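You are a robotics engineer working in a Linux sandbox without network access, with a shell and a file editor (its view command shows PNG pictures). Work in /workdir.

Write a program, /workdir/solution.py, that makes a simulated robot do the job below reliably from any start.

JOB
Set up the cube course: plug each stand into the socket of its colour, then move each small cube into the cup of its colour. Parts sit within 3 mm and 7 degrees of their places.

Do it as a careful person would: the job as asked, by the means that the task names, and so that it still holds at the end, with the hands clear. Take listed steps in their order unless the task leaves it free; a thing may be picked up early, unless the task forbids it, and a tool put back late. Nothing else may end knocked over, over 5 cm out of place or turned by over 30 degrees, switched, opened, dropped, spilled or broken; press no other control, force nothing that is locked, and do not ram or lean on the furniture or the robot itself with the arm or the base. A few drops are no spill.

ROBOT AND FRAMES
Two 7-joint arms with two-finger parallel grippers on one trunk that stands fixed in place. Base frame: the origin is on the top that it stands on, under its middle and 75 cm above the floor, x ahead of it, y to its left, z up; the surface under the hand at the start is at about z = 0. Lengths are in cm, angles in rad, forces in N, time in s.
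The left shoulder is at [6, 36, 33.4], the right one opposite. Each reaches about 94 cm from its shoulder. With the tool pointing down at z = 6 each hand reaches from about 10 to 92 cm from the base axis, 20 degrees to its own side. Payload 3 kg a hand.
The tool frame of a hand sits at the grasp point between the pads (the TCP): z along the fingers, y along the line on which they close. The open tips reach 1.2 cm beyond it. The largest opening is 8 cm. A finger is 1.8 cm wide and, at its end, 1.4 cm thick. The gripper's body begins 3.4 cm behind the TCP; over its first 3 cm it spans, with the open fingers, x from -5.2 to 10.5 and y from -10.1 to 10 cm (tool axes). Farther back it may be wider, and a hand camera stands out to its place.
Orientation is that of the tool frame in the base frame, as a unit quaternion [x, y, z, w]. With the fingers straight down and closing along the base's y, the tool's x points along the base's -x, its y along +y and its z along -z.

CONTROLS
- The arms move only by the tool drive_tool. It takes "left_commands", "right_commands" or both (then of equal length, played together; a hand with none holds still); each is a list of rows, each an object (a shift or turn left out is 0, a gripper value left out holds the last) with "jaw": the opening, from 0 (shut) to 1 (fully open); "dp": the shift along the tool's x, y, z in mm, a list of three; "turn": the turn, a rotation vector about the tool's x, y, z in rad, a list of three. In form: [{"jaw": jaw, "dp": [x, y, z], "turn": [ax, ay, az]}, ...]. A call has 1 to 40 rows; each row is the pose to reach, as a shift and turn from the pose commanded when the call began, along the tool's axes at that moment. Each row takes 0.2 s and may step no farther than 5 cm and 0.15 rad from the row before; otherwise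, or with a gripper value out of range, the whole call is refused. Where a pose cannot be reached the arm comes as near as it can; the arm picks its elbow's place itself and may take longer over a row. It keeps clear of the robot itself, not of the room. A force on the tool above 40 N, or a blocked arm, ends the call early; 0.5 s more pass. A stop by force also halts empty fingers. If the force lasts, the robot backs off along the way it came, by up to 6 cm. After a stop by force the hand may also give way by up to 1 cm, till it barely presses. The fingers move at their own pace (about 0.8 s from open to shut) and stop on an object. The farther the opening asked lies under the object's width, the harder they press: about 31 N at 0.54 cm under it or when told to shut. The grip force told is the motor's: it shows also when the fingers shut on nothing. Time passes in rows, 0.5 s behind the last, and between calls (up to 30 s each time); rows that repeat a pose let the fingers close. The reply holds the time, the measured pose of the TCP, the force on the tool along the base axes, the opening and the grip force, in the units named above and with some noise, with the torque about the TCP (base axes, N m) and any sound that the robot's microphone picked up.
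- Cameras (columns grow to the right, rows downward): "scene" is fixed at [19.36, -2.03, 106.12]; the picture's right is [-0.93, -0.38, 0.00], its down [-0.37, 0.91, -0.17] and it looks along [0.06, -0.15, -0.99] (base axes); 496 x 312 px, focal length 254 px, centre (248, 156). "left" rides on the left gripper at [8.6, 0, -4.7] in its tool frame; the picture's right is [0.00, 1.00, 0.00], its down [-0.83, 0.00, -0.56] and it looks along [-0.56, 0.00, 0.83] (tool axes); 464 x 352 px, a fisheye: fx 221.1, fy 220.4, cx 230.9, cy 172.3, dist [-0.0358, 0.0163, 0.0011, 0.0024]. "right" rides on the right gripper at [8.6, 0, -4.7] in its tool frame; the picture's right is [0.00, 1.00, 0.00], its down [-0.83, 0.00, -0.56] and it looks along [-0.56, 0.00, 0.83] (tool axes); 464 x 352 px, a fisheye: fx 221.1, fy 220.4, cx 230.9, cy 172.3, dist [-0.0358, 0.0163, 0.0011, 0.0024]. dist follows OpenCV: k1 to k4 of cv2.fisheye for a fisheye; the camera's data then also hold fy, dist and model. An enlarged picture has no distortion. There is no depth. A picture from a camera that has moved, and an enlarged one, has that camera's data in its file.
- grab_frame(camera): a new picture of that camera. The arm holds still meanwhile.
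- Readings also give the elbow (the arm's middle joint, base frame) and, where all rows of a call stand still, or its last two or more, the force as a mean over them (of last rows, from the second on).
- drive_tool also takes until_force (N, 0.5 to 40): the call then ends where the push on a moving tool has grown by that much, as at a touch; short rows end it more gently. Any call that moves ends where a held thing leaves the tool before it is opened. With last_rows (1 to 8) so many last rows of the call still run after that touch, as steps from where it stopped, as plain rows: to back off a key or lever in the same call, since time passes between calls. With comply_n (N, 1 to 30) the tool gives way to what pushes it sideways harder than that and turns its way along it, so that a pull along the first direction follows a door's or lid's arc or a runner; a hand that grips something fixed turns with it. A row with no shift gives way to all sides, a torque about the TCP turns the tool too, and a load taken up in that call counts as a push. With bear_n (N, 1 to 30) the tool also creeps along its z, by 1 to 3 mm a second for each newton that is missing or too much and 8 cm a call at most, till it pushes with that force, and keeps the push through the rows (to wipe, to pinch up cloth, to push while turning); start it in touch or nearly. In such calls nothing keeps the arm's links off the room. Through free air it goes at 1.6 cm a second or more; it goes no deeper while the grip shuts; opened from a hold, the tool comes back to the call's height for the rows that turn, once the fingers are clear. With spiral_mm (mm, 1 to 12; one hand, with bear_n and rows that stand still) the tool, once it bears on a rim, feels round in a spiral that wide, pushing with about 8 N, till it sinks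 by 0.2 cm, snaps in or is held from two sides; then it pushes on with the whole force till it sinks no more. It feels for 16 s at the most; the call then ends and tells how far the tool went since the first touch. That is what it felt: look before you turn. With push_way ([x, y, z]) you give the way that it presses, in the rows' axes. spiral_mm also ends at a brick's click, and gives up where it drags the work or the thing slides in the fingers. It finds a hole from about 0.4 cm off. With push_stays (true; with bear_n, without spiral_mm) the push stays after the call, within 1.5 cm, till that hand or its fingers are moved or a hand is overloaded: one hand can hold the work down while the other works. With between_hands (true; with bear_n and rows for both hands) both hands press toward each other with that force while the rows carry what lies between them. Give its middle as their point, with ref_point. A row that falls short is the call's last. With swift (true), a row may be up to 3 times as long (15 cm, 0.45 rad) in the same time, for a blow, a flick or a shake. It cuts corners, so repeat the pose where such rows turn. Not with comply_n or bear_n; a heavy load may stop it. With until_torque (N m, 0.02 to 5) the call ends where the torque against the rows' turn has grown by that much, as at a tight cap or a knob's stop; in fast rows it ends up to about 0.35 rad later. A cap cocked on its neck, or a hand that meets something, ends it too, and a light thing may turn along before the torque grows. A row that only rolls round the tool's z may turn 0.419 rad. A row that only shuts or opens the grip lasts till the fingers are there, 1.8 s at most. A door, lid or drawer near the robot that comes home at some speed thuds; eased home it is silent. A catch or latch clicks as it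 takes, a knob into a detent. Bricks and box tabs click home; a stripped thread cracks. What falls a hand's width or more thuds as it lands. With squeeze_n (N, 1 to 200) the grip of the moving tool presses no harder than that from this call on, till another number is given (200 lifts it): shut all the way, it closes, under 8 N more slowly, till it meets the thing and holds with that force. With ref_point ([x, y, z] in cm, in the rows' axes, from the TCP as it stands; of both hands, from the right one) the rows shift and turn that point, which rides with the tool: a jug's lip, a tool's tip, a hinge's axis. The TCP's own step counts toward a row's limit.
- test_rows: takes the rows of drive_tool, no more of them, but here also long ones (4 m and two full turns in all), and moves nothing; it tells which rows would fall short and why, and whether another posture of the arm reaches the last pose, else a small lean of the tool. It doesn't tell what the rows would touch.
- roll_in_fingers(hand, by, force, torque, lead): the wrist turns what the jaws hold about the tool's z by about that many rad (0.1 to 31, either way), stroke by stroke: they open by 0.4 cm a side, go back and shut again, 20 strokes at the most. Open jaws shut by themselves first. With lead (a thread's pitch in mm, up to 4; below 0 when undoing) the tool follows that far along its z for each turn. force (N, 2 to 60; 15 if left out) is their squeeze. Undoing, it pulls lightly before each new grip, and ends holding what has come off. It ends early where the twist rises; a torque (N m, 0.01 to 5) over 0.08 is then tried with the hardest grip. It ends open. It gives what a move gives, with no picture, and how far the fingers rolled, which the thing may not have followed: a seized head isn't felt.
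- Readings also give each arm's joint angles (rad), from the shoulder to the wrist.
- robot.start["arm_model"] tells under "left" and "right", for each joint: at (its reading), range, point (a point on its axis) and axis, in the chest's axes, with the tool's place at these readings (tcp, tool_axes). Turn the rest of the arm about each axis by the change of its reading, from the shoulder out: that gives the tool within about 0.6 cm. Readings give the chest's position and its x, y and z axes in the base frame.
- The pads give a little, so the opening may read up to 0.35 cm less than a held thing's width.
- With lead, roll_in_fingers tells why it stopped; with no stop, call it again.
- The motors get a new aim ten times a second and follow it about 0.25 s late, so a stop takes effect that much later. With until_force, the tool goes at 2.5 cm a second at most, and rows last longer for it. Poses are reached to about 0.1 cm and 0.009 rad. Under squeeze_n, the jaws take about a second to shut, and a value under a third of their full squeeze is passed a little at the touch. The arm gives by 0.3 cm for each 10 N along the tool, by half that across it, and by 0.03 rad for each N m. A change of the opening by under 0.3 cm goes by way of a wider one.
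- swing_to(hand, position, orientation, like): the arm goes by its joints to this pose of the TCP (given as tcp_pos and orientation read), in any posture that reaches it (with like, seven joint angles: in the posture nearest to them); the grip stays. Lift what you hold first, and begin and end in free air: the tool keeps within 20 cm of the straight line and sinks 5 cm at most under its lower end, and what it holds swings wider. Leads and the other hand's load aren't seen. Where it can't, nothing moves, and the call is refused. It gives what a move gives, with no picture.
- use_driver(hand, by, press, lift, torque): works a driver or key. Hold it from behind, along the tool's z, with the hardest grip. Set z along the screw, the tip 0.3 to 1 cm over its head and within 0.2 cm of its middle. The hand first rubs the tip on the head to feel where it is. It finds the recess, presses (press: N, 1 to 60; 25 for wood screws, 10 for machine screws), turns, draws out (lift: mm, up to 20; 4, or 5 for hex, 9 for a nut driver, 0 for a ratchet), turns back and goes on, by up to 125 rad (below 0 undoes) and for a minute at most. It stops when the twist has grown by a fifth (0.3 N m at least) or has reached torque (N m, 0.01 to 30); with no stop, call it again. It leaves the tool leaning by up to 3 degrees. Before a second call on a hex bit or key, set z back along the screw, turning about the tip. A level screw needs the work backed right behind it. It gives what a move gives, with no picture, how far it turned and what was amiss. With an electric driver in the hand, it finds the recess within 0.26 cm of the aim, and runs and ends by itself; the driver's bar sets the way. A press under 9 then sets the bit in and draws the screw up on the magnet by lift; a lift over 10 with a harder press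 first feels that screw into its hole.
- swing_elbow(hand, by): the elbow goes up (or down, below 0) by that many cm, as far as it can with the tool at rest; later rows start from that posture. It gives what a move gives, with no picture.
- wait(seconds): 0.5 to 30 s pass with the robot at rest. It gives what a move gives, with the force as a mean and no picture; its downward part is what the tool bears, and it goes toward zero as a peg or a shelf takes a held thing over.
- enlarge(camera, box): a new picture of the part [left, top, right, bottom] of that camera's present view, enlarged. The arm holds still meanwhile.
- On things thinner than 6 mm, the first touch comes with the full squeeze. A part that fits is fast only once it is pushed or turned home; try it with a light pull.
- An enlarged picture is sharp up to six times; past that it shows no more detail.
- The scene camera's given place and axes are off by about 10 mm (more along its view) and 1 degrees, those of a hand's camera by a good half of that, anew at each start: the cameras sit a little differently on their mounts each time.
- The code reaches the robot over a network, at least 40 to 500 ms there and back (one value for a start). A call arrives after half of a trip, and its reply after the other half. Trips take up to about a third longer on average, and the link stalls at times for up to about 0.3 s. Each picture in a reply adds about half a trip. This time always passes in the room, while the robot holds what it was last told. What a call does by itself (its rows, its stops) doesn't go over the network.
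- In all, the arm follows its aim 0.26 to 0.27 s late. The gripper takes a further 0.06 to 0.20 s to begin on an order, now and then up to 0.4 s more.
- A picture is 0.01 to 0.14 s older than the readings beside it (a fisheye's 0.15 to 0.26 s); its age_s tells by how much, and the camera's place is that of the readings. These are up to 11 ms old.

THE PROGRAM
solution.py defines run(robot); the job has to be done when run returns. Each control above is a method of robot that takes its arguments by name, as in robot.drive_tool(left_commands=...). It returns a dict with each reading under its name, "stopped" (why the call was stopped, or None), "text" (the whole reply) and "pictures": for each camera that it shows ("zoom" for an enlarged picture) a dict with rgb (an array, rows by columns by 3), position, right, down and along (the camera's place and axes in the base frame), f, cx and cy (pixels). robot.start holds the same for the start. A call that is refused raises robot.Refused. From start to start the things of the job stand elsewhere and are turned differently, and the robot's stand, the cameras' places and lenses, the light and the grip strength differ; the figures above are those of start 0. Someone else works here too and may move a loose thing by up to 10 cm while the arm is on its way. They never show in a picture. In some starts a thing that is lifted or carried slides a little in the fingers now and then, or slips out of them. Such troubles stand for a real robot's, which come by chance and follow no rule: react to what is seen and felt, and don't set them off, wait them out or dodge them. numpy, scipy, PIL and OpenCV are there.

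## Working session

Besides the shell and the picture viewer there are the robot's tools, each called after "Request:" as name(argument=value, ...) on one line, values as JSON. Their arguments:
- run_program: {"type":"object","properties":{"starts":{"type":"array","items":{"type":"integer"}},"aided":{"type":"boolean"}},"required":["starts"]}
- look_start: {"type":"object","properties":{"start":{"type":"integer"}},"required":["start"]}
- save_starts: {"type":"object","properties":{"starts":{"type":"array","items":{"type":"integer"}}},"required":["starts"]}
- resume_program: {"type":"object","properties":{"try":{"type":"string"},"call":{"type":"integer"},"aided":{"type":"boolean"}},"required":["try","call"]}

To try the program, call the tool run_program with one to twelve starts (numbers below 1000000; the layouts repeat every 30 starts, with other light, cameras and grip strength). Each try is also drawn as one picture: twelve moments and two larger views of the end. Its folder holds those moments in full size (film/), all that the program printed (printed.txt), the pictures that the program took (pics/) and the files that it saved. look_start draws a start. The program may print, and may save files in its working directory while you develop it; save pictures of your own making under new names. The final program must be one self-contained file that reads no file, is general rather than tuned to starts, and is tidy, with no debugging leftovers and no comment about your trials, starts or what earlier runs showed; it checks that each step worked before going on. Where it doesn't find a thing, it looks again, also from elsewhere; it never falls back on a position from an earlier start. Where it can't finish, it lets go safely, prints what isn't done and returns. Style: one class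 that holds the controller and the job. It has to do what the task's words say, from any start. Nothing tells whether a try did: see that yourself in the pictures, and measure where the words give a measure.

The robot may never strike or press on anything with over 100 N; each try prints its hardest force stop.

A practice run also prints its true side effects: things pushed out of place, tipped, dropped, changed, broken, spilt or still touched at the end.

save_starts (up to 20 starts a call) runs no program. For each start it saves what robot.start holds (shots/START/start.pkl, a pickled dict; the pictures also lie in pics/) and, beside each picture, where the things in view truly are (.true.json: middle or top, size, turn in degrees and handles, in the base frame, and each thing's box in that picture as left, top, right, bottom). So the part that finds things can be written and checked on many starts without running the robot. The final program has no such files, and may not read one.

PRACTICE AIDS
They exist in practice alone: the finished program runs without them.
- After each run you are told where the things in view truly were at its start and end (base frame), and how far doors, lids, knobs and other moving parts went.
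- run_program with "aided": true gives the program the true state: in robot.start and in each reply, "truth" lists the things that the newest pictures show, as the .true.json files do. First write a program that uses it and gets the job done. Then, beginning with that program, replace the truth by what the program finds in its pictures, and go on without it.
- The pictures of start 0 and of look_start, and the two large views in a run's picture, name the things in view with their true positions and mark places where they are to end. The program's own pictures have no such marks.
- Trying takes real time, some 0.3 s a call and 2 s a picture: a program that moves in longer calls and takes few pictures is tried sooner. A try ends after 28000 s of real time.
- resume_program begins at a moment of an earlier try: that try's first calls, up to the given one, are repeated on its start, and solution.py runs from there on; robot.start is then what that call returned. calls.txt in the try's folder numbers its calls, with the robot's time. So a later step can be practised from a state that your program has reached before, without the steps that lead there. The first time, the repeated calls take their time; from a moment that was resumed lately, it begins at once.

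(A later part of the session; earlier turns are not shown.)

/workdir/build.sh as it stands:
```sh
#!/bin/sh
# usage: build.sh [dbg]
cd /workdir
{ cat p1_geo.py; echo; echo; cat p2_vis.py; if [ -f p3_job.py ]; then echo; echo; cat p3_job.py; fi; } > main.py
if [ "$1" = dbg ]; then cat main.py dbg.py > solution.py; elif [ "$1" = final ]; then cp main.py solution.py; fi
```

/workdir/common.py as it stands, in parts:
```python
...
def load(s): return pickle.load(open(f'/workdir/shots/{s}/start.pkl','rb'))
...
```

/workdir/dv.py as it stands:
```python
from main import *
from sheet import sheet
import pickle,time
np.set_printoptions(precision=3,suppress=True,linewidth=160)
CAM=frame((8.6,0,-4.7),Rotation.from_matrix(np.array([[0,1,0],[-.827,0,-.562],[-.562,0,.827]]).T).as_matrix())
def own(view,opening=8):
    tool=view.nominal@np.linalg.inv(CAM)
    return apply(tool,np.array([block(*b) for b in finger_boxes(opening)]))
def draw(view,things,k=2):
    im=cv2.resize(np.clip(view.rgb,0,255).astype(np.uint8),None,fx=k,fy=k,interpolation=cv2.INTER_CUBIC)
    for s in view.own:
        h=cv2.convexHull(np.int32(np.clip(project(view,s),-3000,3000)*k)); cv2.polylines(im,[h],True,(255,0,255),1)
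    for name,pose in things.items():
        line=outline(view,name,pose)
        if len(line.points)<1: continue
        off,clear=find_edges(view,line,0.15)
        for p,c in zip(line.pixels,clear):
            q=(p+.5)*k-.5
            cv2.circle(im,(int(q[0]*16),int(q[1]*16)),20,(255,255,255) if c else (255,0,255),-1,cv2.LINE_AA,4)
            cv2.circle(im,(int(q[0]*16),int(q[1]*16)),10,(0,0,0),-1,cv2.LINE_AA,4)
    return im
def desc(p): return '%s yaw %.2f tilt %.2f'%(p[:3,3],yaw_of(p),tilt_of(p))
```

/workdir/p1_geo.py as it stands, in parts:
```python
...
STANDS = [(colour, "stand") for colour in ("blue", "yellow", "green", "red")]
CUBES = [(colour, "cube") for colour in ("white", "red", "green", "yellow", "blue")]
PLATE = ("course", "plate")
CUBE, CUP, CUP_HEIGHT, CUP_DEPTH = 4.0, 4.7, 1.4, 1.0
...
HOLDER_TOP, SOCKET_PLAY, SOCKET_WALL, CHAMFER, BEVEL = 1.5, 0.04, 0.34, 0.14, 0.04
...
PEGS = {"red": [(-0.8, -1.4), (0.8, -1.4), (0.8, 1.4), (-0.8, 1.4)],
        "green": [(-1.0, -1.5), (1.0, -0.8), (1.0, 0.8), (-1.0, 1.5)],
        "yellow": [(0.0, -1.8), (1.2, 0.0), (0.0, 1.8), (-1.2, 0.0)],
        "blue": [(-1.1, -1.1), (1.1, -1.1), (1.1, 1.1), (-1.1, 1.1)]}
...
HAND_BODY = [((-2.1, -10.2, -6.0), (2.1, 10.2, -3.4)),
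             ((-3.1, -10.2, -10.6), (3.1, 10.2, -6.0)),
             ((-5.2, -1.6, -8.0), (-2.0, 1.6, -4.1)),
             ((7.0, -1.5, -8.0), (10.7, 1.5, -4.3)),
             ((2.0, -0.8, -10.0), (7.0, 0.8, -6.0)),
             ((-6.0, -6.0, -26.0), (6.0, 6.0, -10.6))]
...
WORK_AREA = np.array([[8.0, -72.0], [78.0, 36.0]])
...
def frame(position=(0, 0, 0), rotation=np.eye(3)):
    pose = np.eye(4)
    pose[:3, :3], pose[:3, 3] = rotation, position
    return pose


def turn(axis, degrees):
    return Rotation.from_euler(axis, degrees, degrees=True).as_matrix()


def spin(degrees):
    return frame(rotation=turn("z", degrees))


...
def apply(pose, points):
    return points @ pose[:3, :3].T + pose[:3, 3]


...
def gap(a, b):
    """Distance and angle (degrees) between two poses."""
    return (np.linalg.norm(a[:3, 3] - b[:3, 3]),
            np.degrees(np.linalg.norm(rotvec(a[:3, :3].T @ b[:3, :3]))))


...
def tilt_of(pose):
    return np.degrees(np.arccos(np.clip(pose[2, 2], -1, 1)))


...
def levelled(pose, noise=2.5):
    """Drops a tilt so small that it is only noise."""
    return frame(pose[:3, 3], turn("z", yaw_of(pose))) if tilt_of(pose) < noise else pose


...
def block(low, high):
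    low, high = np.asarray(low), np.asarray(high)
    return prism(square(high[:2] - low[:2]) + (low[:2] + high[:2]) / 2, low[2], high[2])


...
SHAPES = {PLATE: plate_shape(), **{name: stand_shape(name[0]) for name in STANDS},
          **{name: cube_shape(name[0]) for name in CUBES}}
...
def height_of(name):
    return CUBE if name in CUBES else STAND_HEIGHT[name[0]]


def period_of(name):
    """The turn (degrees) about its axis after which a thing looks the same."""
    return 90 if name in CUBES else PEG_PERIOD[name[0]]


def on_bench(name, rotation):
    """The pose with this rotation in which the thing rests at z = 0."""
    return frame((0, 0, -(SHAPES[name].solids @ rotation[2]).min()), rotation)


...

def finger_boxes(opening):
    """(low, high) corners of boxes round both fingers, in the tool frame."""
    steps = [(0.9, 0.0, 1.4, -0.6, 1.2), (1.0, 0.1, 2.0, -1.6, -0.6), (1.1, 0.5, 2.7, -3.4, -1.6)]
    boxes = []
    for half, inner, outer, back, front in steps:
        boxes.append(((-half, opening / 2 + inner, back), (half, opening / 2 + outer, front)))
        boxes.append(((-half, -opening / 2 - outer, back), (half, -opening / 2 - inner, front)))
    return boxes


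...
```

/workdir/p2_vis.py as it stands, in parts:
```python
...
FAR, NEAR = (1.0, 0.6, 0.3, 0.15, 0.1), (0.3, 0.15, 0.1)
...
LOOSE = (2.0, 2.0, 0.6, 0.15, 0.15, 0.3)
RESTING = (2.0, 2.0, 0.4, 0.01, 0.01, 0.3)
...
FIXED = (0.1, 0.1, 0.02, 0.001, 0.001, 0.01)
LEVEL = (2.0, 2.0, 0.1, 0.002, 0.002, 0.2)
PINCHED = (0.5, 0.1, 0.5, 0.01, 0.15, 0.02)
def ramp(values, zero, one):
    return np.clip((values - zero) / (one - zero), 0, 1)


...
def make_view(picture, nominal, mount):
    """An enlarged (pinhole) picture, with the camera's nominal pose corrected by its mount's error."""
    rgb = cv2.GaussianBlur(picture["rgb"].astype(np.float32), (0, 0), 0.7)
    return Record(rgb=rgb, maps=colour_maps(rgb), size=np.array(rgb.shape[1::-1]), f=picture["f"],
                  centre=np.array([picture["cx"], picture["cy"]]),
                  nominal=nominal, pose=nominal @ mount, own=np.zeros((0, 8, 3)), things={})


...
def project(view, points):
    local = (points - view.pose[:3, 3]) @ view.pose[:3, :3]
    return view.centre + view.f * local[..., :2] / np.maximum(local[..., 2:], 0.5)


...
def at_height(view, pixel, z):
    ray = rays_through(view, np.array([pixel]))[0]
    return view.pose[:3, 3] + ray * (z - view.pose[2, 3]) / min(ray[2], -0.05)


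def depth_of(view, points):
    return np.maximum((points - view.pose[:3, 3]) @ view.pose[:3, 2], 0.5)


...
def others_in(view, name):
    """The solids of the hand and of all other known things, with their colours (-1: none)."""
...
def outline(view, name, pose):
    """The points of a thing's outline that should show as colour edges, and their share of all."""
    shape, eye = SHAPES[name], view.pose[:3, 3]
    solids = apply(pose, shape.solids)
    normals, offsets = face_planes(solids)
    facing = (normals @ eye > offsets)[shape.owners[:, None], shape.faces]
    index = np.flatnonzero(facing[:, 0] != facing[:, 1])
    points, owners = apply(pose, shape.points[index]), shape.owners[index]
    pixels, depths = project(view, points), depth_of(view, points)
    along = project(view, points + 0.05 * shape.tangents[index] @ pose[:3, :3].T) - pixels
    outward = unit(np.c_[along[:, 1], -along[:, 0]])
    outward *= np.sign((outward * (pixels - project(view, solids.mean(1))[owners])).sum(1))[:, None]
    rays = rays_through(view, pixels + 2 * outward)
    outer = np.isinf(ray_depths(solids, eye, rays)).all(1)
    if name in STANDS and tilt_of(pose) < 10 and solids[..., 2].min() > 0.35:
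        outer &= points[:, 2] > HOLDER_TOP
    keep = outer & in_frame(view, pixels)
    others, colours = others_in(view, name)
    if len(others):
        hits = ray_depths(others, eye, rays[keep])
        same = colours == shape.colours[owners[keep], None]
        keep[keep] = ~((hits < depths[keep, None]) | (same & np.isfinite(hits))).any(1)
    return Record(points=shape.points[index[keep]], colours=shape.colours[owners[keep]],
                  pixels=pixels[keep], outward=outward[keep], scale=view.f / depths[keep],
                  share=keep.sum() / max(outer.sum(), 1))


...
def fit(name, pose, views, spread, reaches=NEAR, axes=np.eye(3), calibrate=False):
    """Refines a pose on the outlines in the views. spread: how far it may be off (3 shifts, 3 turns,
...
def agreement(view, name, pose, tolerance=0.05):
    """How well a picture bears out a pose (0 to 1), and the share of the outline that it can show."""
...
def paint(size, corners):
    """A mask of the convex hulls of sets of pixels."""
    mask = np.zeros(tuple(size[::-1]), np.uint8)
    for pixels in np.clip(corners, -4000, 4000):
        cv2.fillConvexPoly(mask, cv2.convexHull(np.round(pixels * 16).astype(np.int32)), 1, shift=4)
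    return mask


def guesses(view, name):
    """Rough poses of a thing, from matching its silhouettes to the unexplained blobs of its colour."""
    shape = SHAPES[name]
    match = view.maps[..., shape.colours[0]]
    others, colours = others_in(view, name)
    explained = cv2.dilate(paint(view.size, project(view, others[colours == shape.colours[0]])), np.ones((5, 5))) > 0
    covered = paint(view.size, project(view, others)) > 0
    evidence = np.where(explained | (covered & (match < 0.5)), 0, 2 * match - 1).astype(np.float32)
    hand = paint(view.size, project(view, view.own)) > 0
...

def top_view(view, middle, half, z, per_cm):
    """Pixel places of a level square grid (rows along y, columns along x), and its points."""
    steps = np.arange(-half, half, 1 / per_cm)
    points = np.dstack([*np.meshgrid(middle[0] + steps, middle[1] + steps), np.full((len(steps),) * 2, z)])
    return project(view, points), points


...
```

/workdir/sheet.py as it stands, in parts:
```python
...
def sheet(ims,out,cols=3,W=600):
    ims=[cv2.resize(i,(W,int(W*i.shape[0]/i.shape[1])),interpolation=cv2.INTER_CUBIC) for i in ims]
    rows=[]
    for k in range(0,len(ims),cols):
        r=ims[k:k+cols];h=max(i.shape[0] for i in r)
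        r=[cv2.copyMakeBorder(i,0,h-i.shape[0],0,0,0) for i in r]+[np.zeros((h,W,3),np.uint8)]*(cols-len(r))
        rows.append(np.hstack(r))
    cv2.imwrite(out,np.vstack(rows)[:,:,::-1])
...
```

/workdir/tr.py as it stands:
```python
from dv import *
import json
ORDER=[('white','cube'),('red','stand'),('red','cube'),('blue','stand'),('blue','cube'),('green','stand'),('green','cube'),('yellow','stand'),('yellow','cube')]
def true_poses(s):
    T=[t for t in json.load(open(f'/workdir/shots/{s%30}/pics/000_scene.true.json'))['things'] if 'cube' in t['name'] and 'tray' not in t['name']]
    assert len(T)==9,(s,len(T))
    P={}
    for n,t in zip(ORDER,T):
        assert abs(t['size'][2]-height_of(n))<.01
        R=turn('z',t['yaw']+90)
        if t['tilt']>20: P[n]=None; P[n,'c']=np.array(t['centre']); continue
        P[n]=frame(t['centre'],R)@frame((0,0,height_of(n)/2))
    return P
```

```bash
cd /workdir && export OMP_NUM_THREADS=1 OPENBLAS_NUM_THREADS=1 && python - <<'EOF'
s=open('p2_vis.py').read()
a=s.index("def guesses(view, name):"); b=s.index("def top_view(")
new='''def ballot(view, name):
    """Each pixel's vote for (1) or against (-1) showing the thing; 0 where something else may hide it."""
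    colour = SHAPES[name].colours[0]
    match = view.maps[..., colour]
    others, colours = others_in(view, name)
    explained = cv2.dilate(paint(view.size, project(view, others[np.isin(colours, (colour, -1))])), np.ones((5, 5)))
    covered = paint(view.size, project(view, others))
    return np.where((explained > 0) | ((covered > 0) & (match < 0.5)), 0, 2 * match - 1).astype(np.float32)


def guesses(view, name):
    """Rough poses of a thing, from matching its silhouettes to the unexplained blobs of its colour."""
    votes = ballot(view, name)
    solid = cv2.morphologyEx((votes > 0).astype(np.uint8), cv2.MORPH_OPEN, np.ones((5, 5)))
    _, _, stats, middles = cv2.connectedComponentsWithStats(solid)
    found = []
    for (left, top, width, height, area), middle in zip(stats[1:], middles[1:]):
        spot = at_height(view, middle, height_of(name) / 2)
        scale = view.f / depth_of(view, spot)
        if not 6 < area / scale ** 2 < 300 or (spot[:2] < WORK_AREA[0]).any() or (spot[:2] > WORK_AREA[1]).any():
            continue
        shrink, corner = 4 / scale, np.array([left, top]) - 7 * scale
        size = np.int32((np.array([width, height]) + 14 * scale) * shrink)
        patch = cv2.warpAffine(votes, np.c_[np.eye(2) * shrink, -corner * shrink], tuple(size))
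        for way in RESTS[name]:
            ranked = []
            for rest in way:
                pose = frame(spot * (1, 1, 0)) @ rest
                pixels = project(view, apply(pose, SHAPES[name].solids)) * shrink
                origin = pixels.min((0, 1)) - 3
                inside = paint(np.int32(np.minimum(pixels.max((0, 1)) - origin + 4, size)), pixels - origin)
                ring = cv2.dilate(inside, np.ones((5, 5))) - inside
                tally = (cv2.matchTemplate(patch, inside.astype(np.float32), cv2.TM_CCORR)
                         - cv2.matchTemplate(np.maximum(patch, 0), ring.astype(np.float32), cv2.TM_CCORR))
                _, best, _, where = cv2.minMaxLoc(tally)
                pixel = project(view, pose[:3, 3]) + (where - origin) / shrink + corner
                ranked.append((best / max(inside.sum(), 1), frame(at_height(view, pixel, pose[2, 3]), pose[:3, :3])))
            found.append(max(ranked, key=lambda guess: guess[0]))
    found.sort(key=lambda guess: -guess[0])
    return [pose for score, pose in found[:4] if score > max(0.3, found[0][0] - 0.25)]


def peg_votes(view, name, pose):
    """For each quarter turn of a stand, the area (square cm) by which the picture favours it over the others."""
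    votes, areas = ballot(view, name), []
    for angle in range(0, period_of(name), 90):
        solids = apply(pose @ spin(angle), SHAPES[name].solids)
        if is_socketed(name, pose):
            solids[..., 2] = np.maximum(solids[..., 2], HOLDER_TOP)
        areas.append((votes * paint(view.size, project(view, solids))).sum())
    return (areas - np.mean(areas)) * (depth_of(view, pose[:3, 3]) / view.f) ** 2


def refine(name, pose, views, spread, reaches=FAR, axes=np.eye(3)):
    """Fits a pose, and for a stand picks the quarter turn of its cup that suits the peg best."""
    pose = fit(name, pose, views, spread, reaches, axes)
    if period_of(name) == 90:
        return pose
    votes = sum(peg_votes(view, name, fit(name, pose, [view], SIDEWAYS, NEAR[:2])) for view in views)
    if votes.max() < votes[0] + 0.05:
        return pose
    return fit(name, pose @ spin(90 * votes.argmax()), views, spread, NEAR, axes)


def settle(name, pose, views, spread, reaches=FAR):
    """Refines the pose of a thing at rest; only one that is already tilted may tilt further."""
    if 8 < tilt_of(pose) < 170:
        return refine(name, pose, views, spread[:3] + LOOSE[3:], reaches)
    return refine(name, levelled(pose, 8), views, spread, reaches)


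def evidence(name, pose, views):
    """How strongly the views speak for a pose (up to 0.4 each), less a margin for an unlikely one."""
    scores, shares = np.transpose([agreement(view, name, fit(name, pose, [view], SIDEWAYS)) for view in views])
    oddness = 0.1 * (8 < tilt_of(pose) < 50) + 0.15 * (tilt_of(pose) > 110) + ramp(foot_of(name, pose), -0.6, -1.5)
    return ramp(shares, 0.15, 0.6) @ np.maximum(scores - 0.6, -0.3) - oddness


def locate(name, views, hints=()):
    """The best (evidence, pose) for a thing in the views, beginning with the hinted poses."""
    best = (0.0, None)
    starts = itertools.chain(((views[-1], hint) for hint in hints),
                             ((view, guess) for view in views[::-1] for guess in guesses(view, name)))
    for view, start in starts:
        pose = settle(name, start, [view], RESTING)
        if agreement(view, name, pose)[0] < 0.75:
            pose = refine(name, pose, [view], LOOSE, FAR[1:])
        if agreement(view, name, pose)[0] > 0.6:
            pose = settle(name, pose, [seen for seen in views if outline(seen, name, pose).share > 0.3] or [view], RESTING)
            best = max(best, (evidence(name, pose, views), pose), key=lambda found: found[0])
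        if best[0] > min(0.65, 0.3 * len(views)):
            break
    return best


'''
s=s[:a]+new+s[b:]
s=s.replace("if name in STANDS and tilt_of(pose) < 10 and solids[..., 2].min() > 0.35:","if is_socketed(name, pose):")
s=s.replace("LEVEL = (2.0","SIDEWAYS = (0.5, 0.5, 0.03, 0.003, 0.003, 0.03)\nLEVEL = (2.0")
open('p2_vis.py','w').write(s)
s=open('p1_geo.py').read()
a=s.index("def on_bench("); b=s.index("def finger_boxes(")
s=s[:a]+'''def foot_of(name, pose):
    return apply(pose, SHAPES[name].solids)[..., 2].min()


def is_socketed(name, pose):
    """Whether the end of a peg may be hidden in a socket of the holder."""
    return name in STANDS and tilt_of(pose) < 10 and foot_of(name, pose) > 0.1


def on_bench(name, rotation):
    """The pose with this rotation in which the thing rests at z = 0."""
    return frame((0, 0, -foot_of(name, frame(rotation=rotation))), rotation)


def resting_poses(name):
    """The ways in which a thing can rest, each as a list over its turns about the vertical."""
    ways = [(np.eye(3), 90, 10)]
    if name in STANDS:
        ways.append((turn("y", 180), 90, 15))
        for side in range(0, min(period_of(name), 180), 90):
            peg = np.array(PEGS[name[0]]) @ turn("z", side)[0, :2]
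            slope = np.arctan2(CUP / 2 - peg.max(), height_of(name) - CUP_HEIGHT)
            ways.append((turn("y", 90 - np.degrees(slope)) @ turn("z", side), 360, 15))
    return [[on_bench(name, turn("z", yaw) @ rotation) for yaw in range(0, span, step)]
            for rotation, span, step in ways]


RESTS = {name: resting_poses(name) for name in STANDS + CUBES}


'''+s[b:]
open('p1_geo.py','w').write(s)
EOF
./build.sh && cat > t3.py <<'EOF'
from tr import *
import sys
D=pickle.load(open('D.pkl','rb'))
def mid(name,pose): return apply(pose,np.array([0,0,-height_of(name)/2]))
for s,L in D:
    P=true_poses(s); V=[]
    for tag,h,pic,nom,tool,m,plate in L:
        if tag in('cal','over'): continue
        v=make_view(pic,nom,m); v.own=apply(tool,np.array([block(*b) for b in finger_boxes(8)+HAND_BODY[:1]])); v.things={PLATE:plate}; V.append(v)
    t=time.time(); out=[]
    for n in STANDS+CUBES:
        e,p=locate(n,V,[])
        if e<0.3: out.append('MISSING %s %.2f'%(n,e)); continue
        for v in V: v.things[n]=p
        if P[n] is None: out.append('%s%s ev%.1f e%.2f t%.0f'%(n[0][0],n[1][0],e,np.linalg.norm(mid(n,p)-P[n,'c']),tilt_of(p)))
        else: out.append('%s%s ev%.1f e%.2f a%.0f'%(n[0][0],n[1][0],e,gap(p,P[n])[0],min(gap(p@spin(a),P[n])[1] for a in range(0,360,period_of(n)))))
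    print(s,'%.0fs'%(time.time()-t),'; '.join(out),flush=True)
    for n in STANDS[1:]:
        if P[n] is not None: print('     ',n[0],*[peg_votes(v,n,fit(n,P[n],[v],SIDEWAYS)).round(1) for v in V])
    sheet([draw(v,v.things) for v in V],'v/d%d.png'%s,2,640)
EOF
python t3.py
```

```text
6 13s bs ev0.7 e0.15 a0; ys ev0.7 e0.18 a0; gs ev0.7 e0.19 a1; rs ev0.5 e0.13 t63; wc ev0.5 e0.11 a0; rc ev1.2 e0.12 a1; gc ev1.1 e0.13 a1; yc ev0.9 e0.08 a0; bc ev1.0 e0.12 a0
      yellow [ 0. -0.] [ 0.1 -0.1] [ 0.3 -0.3] [0. 0.]
      green [0. 0. 0. 0.] [ 0.1 -0.  -0.2  0.1] [0. 0. 0. 0.] [0. 0. 0. 0.]
1 11s bs ev0.9 e0.19 a1; ys ev0.3 e0.18 a89; gs ev0.9 e0.30 a0; rs ev0.4 e0.35 a88; wc ev1.2 e0.18 a1; rc ev0.8 e0.50 a1; gc ev1.5 e0.18 a1; yc ev0.6 e0.38 a0; bc ev0.7 e0.22 a1
      yellow [ 0. -0.] [ 0. -0.] [ 0.4 -0.4] [-0.4  0.4]
      green [0. 0. 0. 0.] [ 0.2 -0.2 -0.  -0. ] [ 0.6 -0.1 -0.3 -0.3] [-0.1  0.   0.   0. ]
      red [0. 0.] [-0.1  0.1] [-0.  0.] [0. 0.]
11 8s bs ev0.6 e0.15 a1; ys ev0.7 e0.05 a1; gs ev0.5 e0.11 a89; rs ev0.7 e0.21 t74; wc ev1.2 e0.20 a0; rc ev1.4 e0.10 a0; gc ev1.1 e0.11 a1; yc ev0.9 e0.09 a1; bc ev0.8 e0.14 a1
      yellow [0. 0.] [ 0.2 -0.2] [ 0.6 -0.6] [ 0.7 -0.7]
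      green [0. 0. 0. 0.] [ 0.  0. -0.  0.] [-0.  0.  0.  0.] [0. 0. 0. 0.]
13 10s bs ev0.6 e0.14 a1; ys ev0.8 e0.25 a0; gs ev0.6 e0.11 a90; rs ev0.7 e0.37 t61; wc ev1.0 e0.08 a1; rc ev1.1 e0.25 a1; gc ev1.0 e0.15 a1; yc ev1.1 e0.25 a2; bc ev0.7 e0.38 a1
      yellow [0. 0.] [ 0.3 -0.3] [ 0.6 -0.6] [ 0.3 -0.3]
      green [0. 0. 0. 0.] [ 0.  0. -0.  0.] [-0.1  0.   0.   0. ] [0. 0. 0. 0.]
18 7s bs ev0.6 e0.15 a0; ys ev0.7 e0.16 a0; gs ev0.7 e0.19 a178; rs ev1.0 e0.15 a1; wc ev1.0 e0.24 a3; rc ev1.0 e0.19 a1; gc ev0.6 e0.29 a1; yc ev0.7 e0.12 a1; bc ev1.0 e0.12 a0
      yellow [ 0.1 -0.1] [ 0.1 -0.1] [ 0.6 -0.6] [ 0.4 -0.4]
      green [0. 0. 0. 0.] [-0. -0.  0. -0.] [0. 0. 0. 0.] [0. 0. 0. 0.]
      red [0. 0.] [0. 0.] [-0.  0.] [ 0.5 -0.5]
20 7s bs ev0.7 e0.13 a1; ys ev1.0 e0.13 a0; gs ev0.6 e0.12 a90; rs ev0.8 e0.15 t63; wc ev1.3 e0.13 a0; rc ev1.1 e0.13 a0; gc ev1.2 e0.18 a1; yc ev1.0 e0.11 a1; bc ev0.6 e0.19 a4
      yellow [0. 0.] [ 0.3 -0.3] [ 0.6 -0.6] [0. 0.]
      green [0. 0. 0. 0.] [0. 0. 0. 0.] [ 0. -0. -0. -0.] [0. 0. 0. 0.]
24 8s bs ev1.0 e0.30 a1; ys ev0.9 e0.52 a2; gs ev0.6 e0.18 a91; rs ev0.8 e0.24 a89; wc ev1.1 e0.46 a1; rc ev1.1 e0.28 a1; gc ev1.0 e0.56 a2; yc ev0.8 e0.26 a2; bc ev0.3 e0.11 a0
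      yellow [0. 0.] [ 0.4 -0.4] [ 0.6 -0.6] [0. 0.]
      green [0. 0. 0. 0.] [ 0.   0.1 -0.1  0.1] [0. 0. 0. 0.] [ 0.4 -0.1 -0.5  0.1]
      red [0. 0.] [0. 0.] [0. 0.] [ 0.3 -0.3]
```

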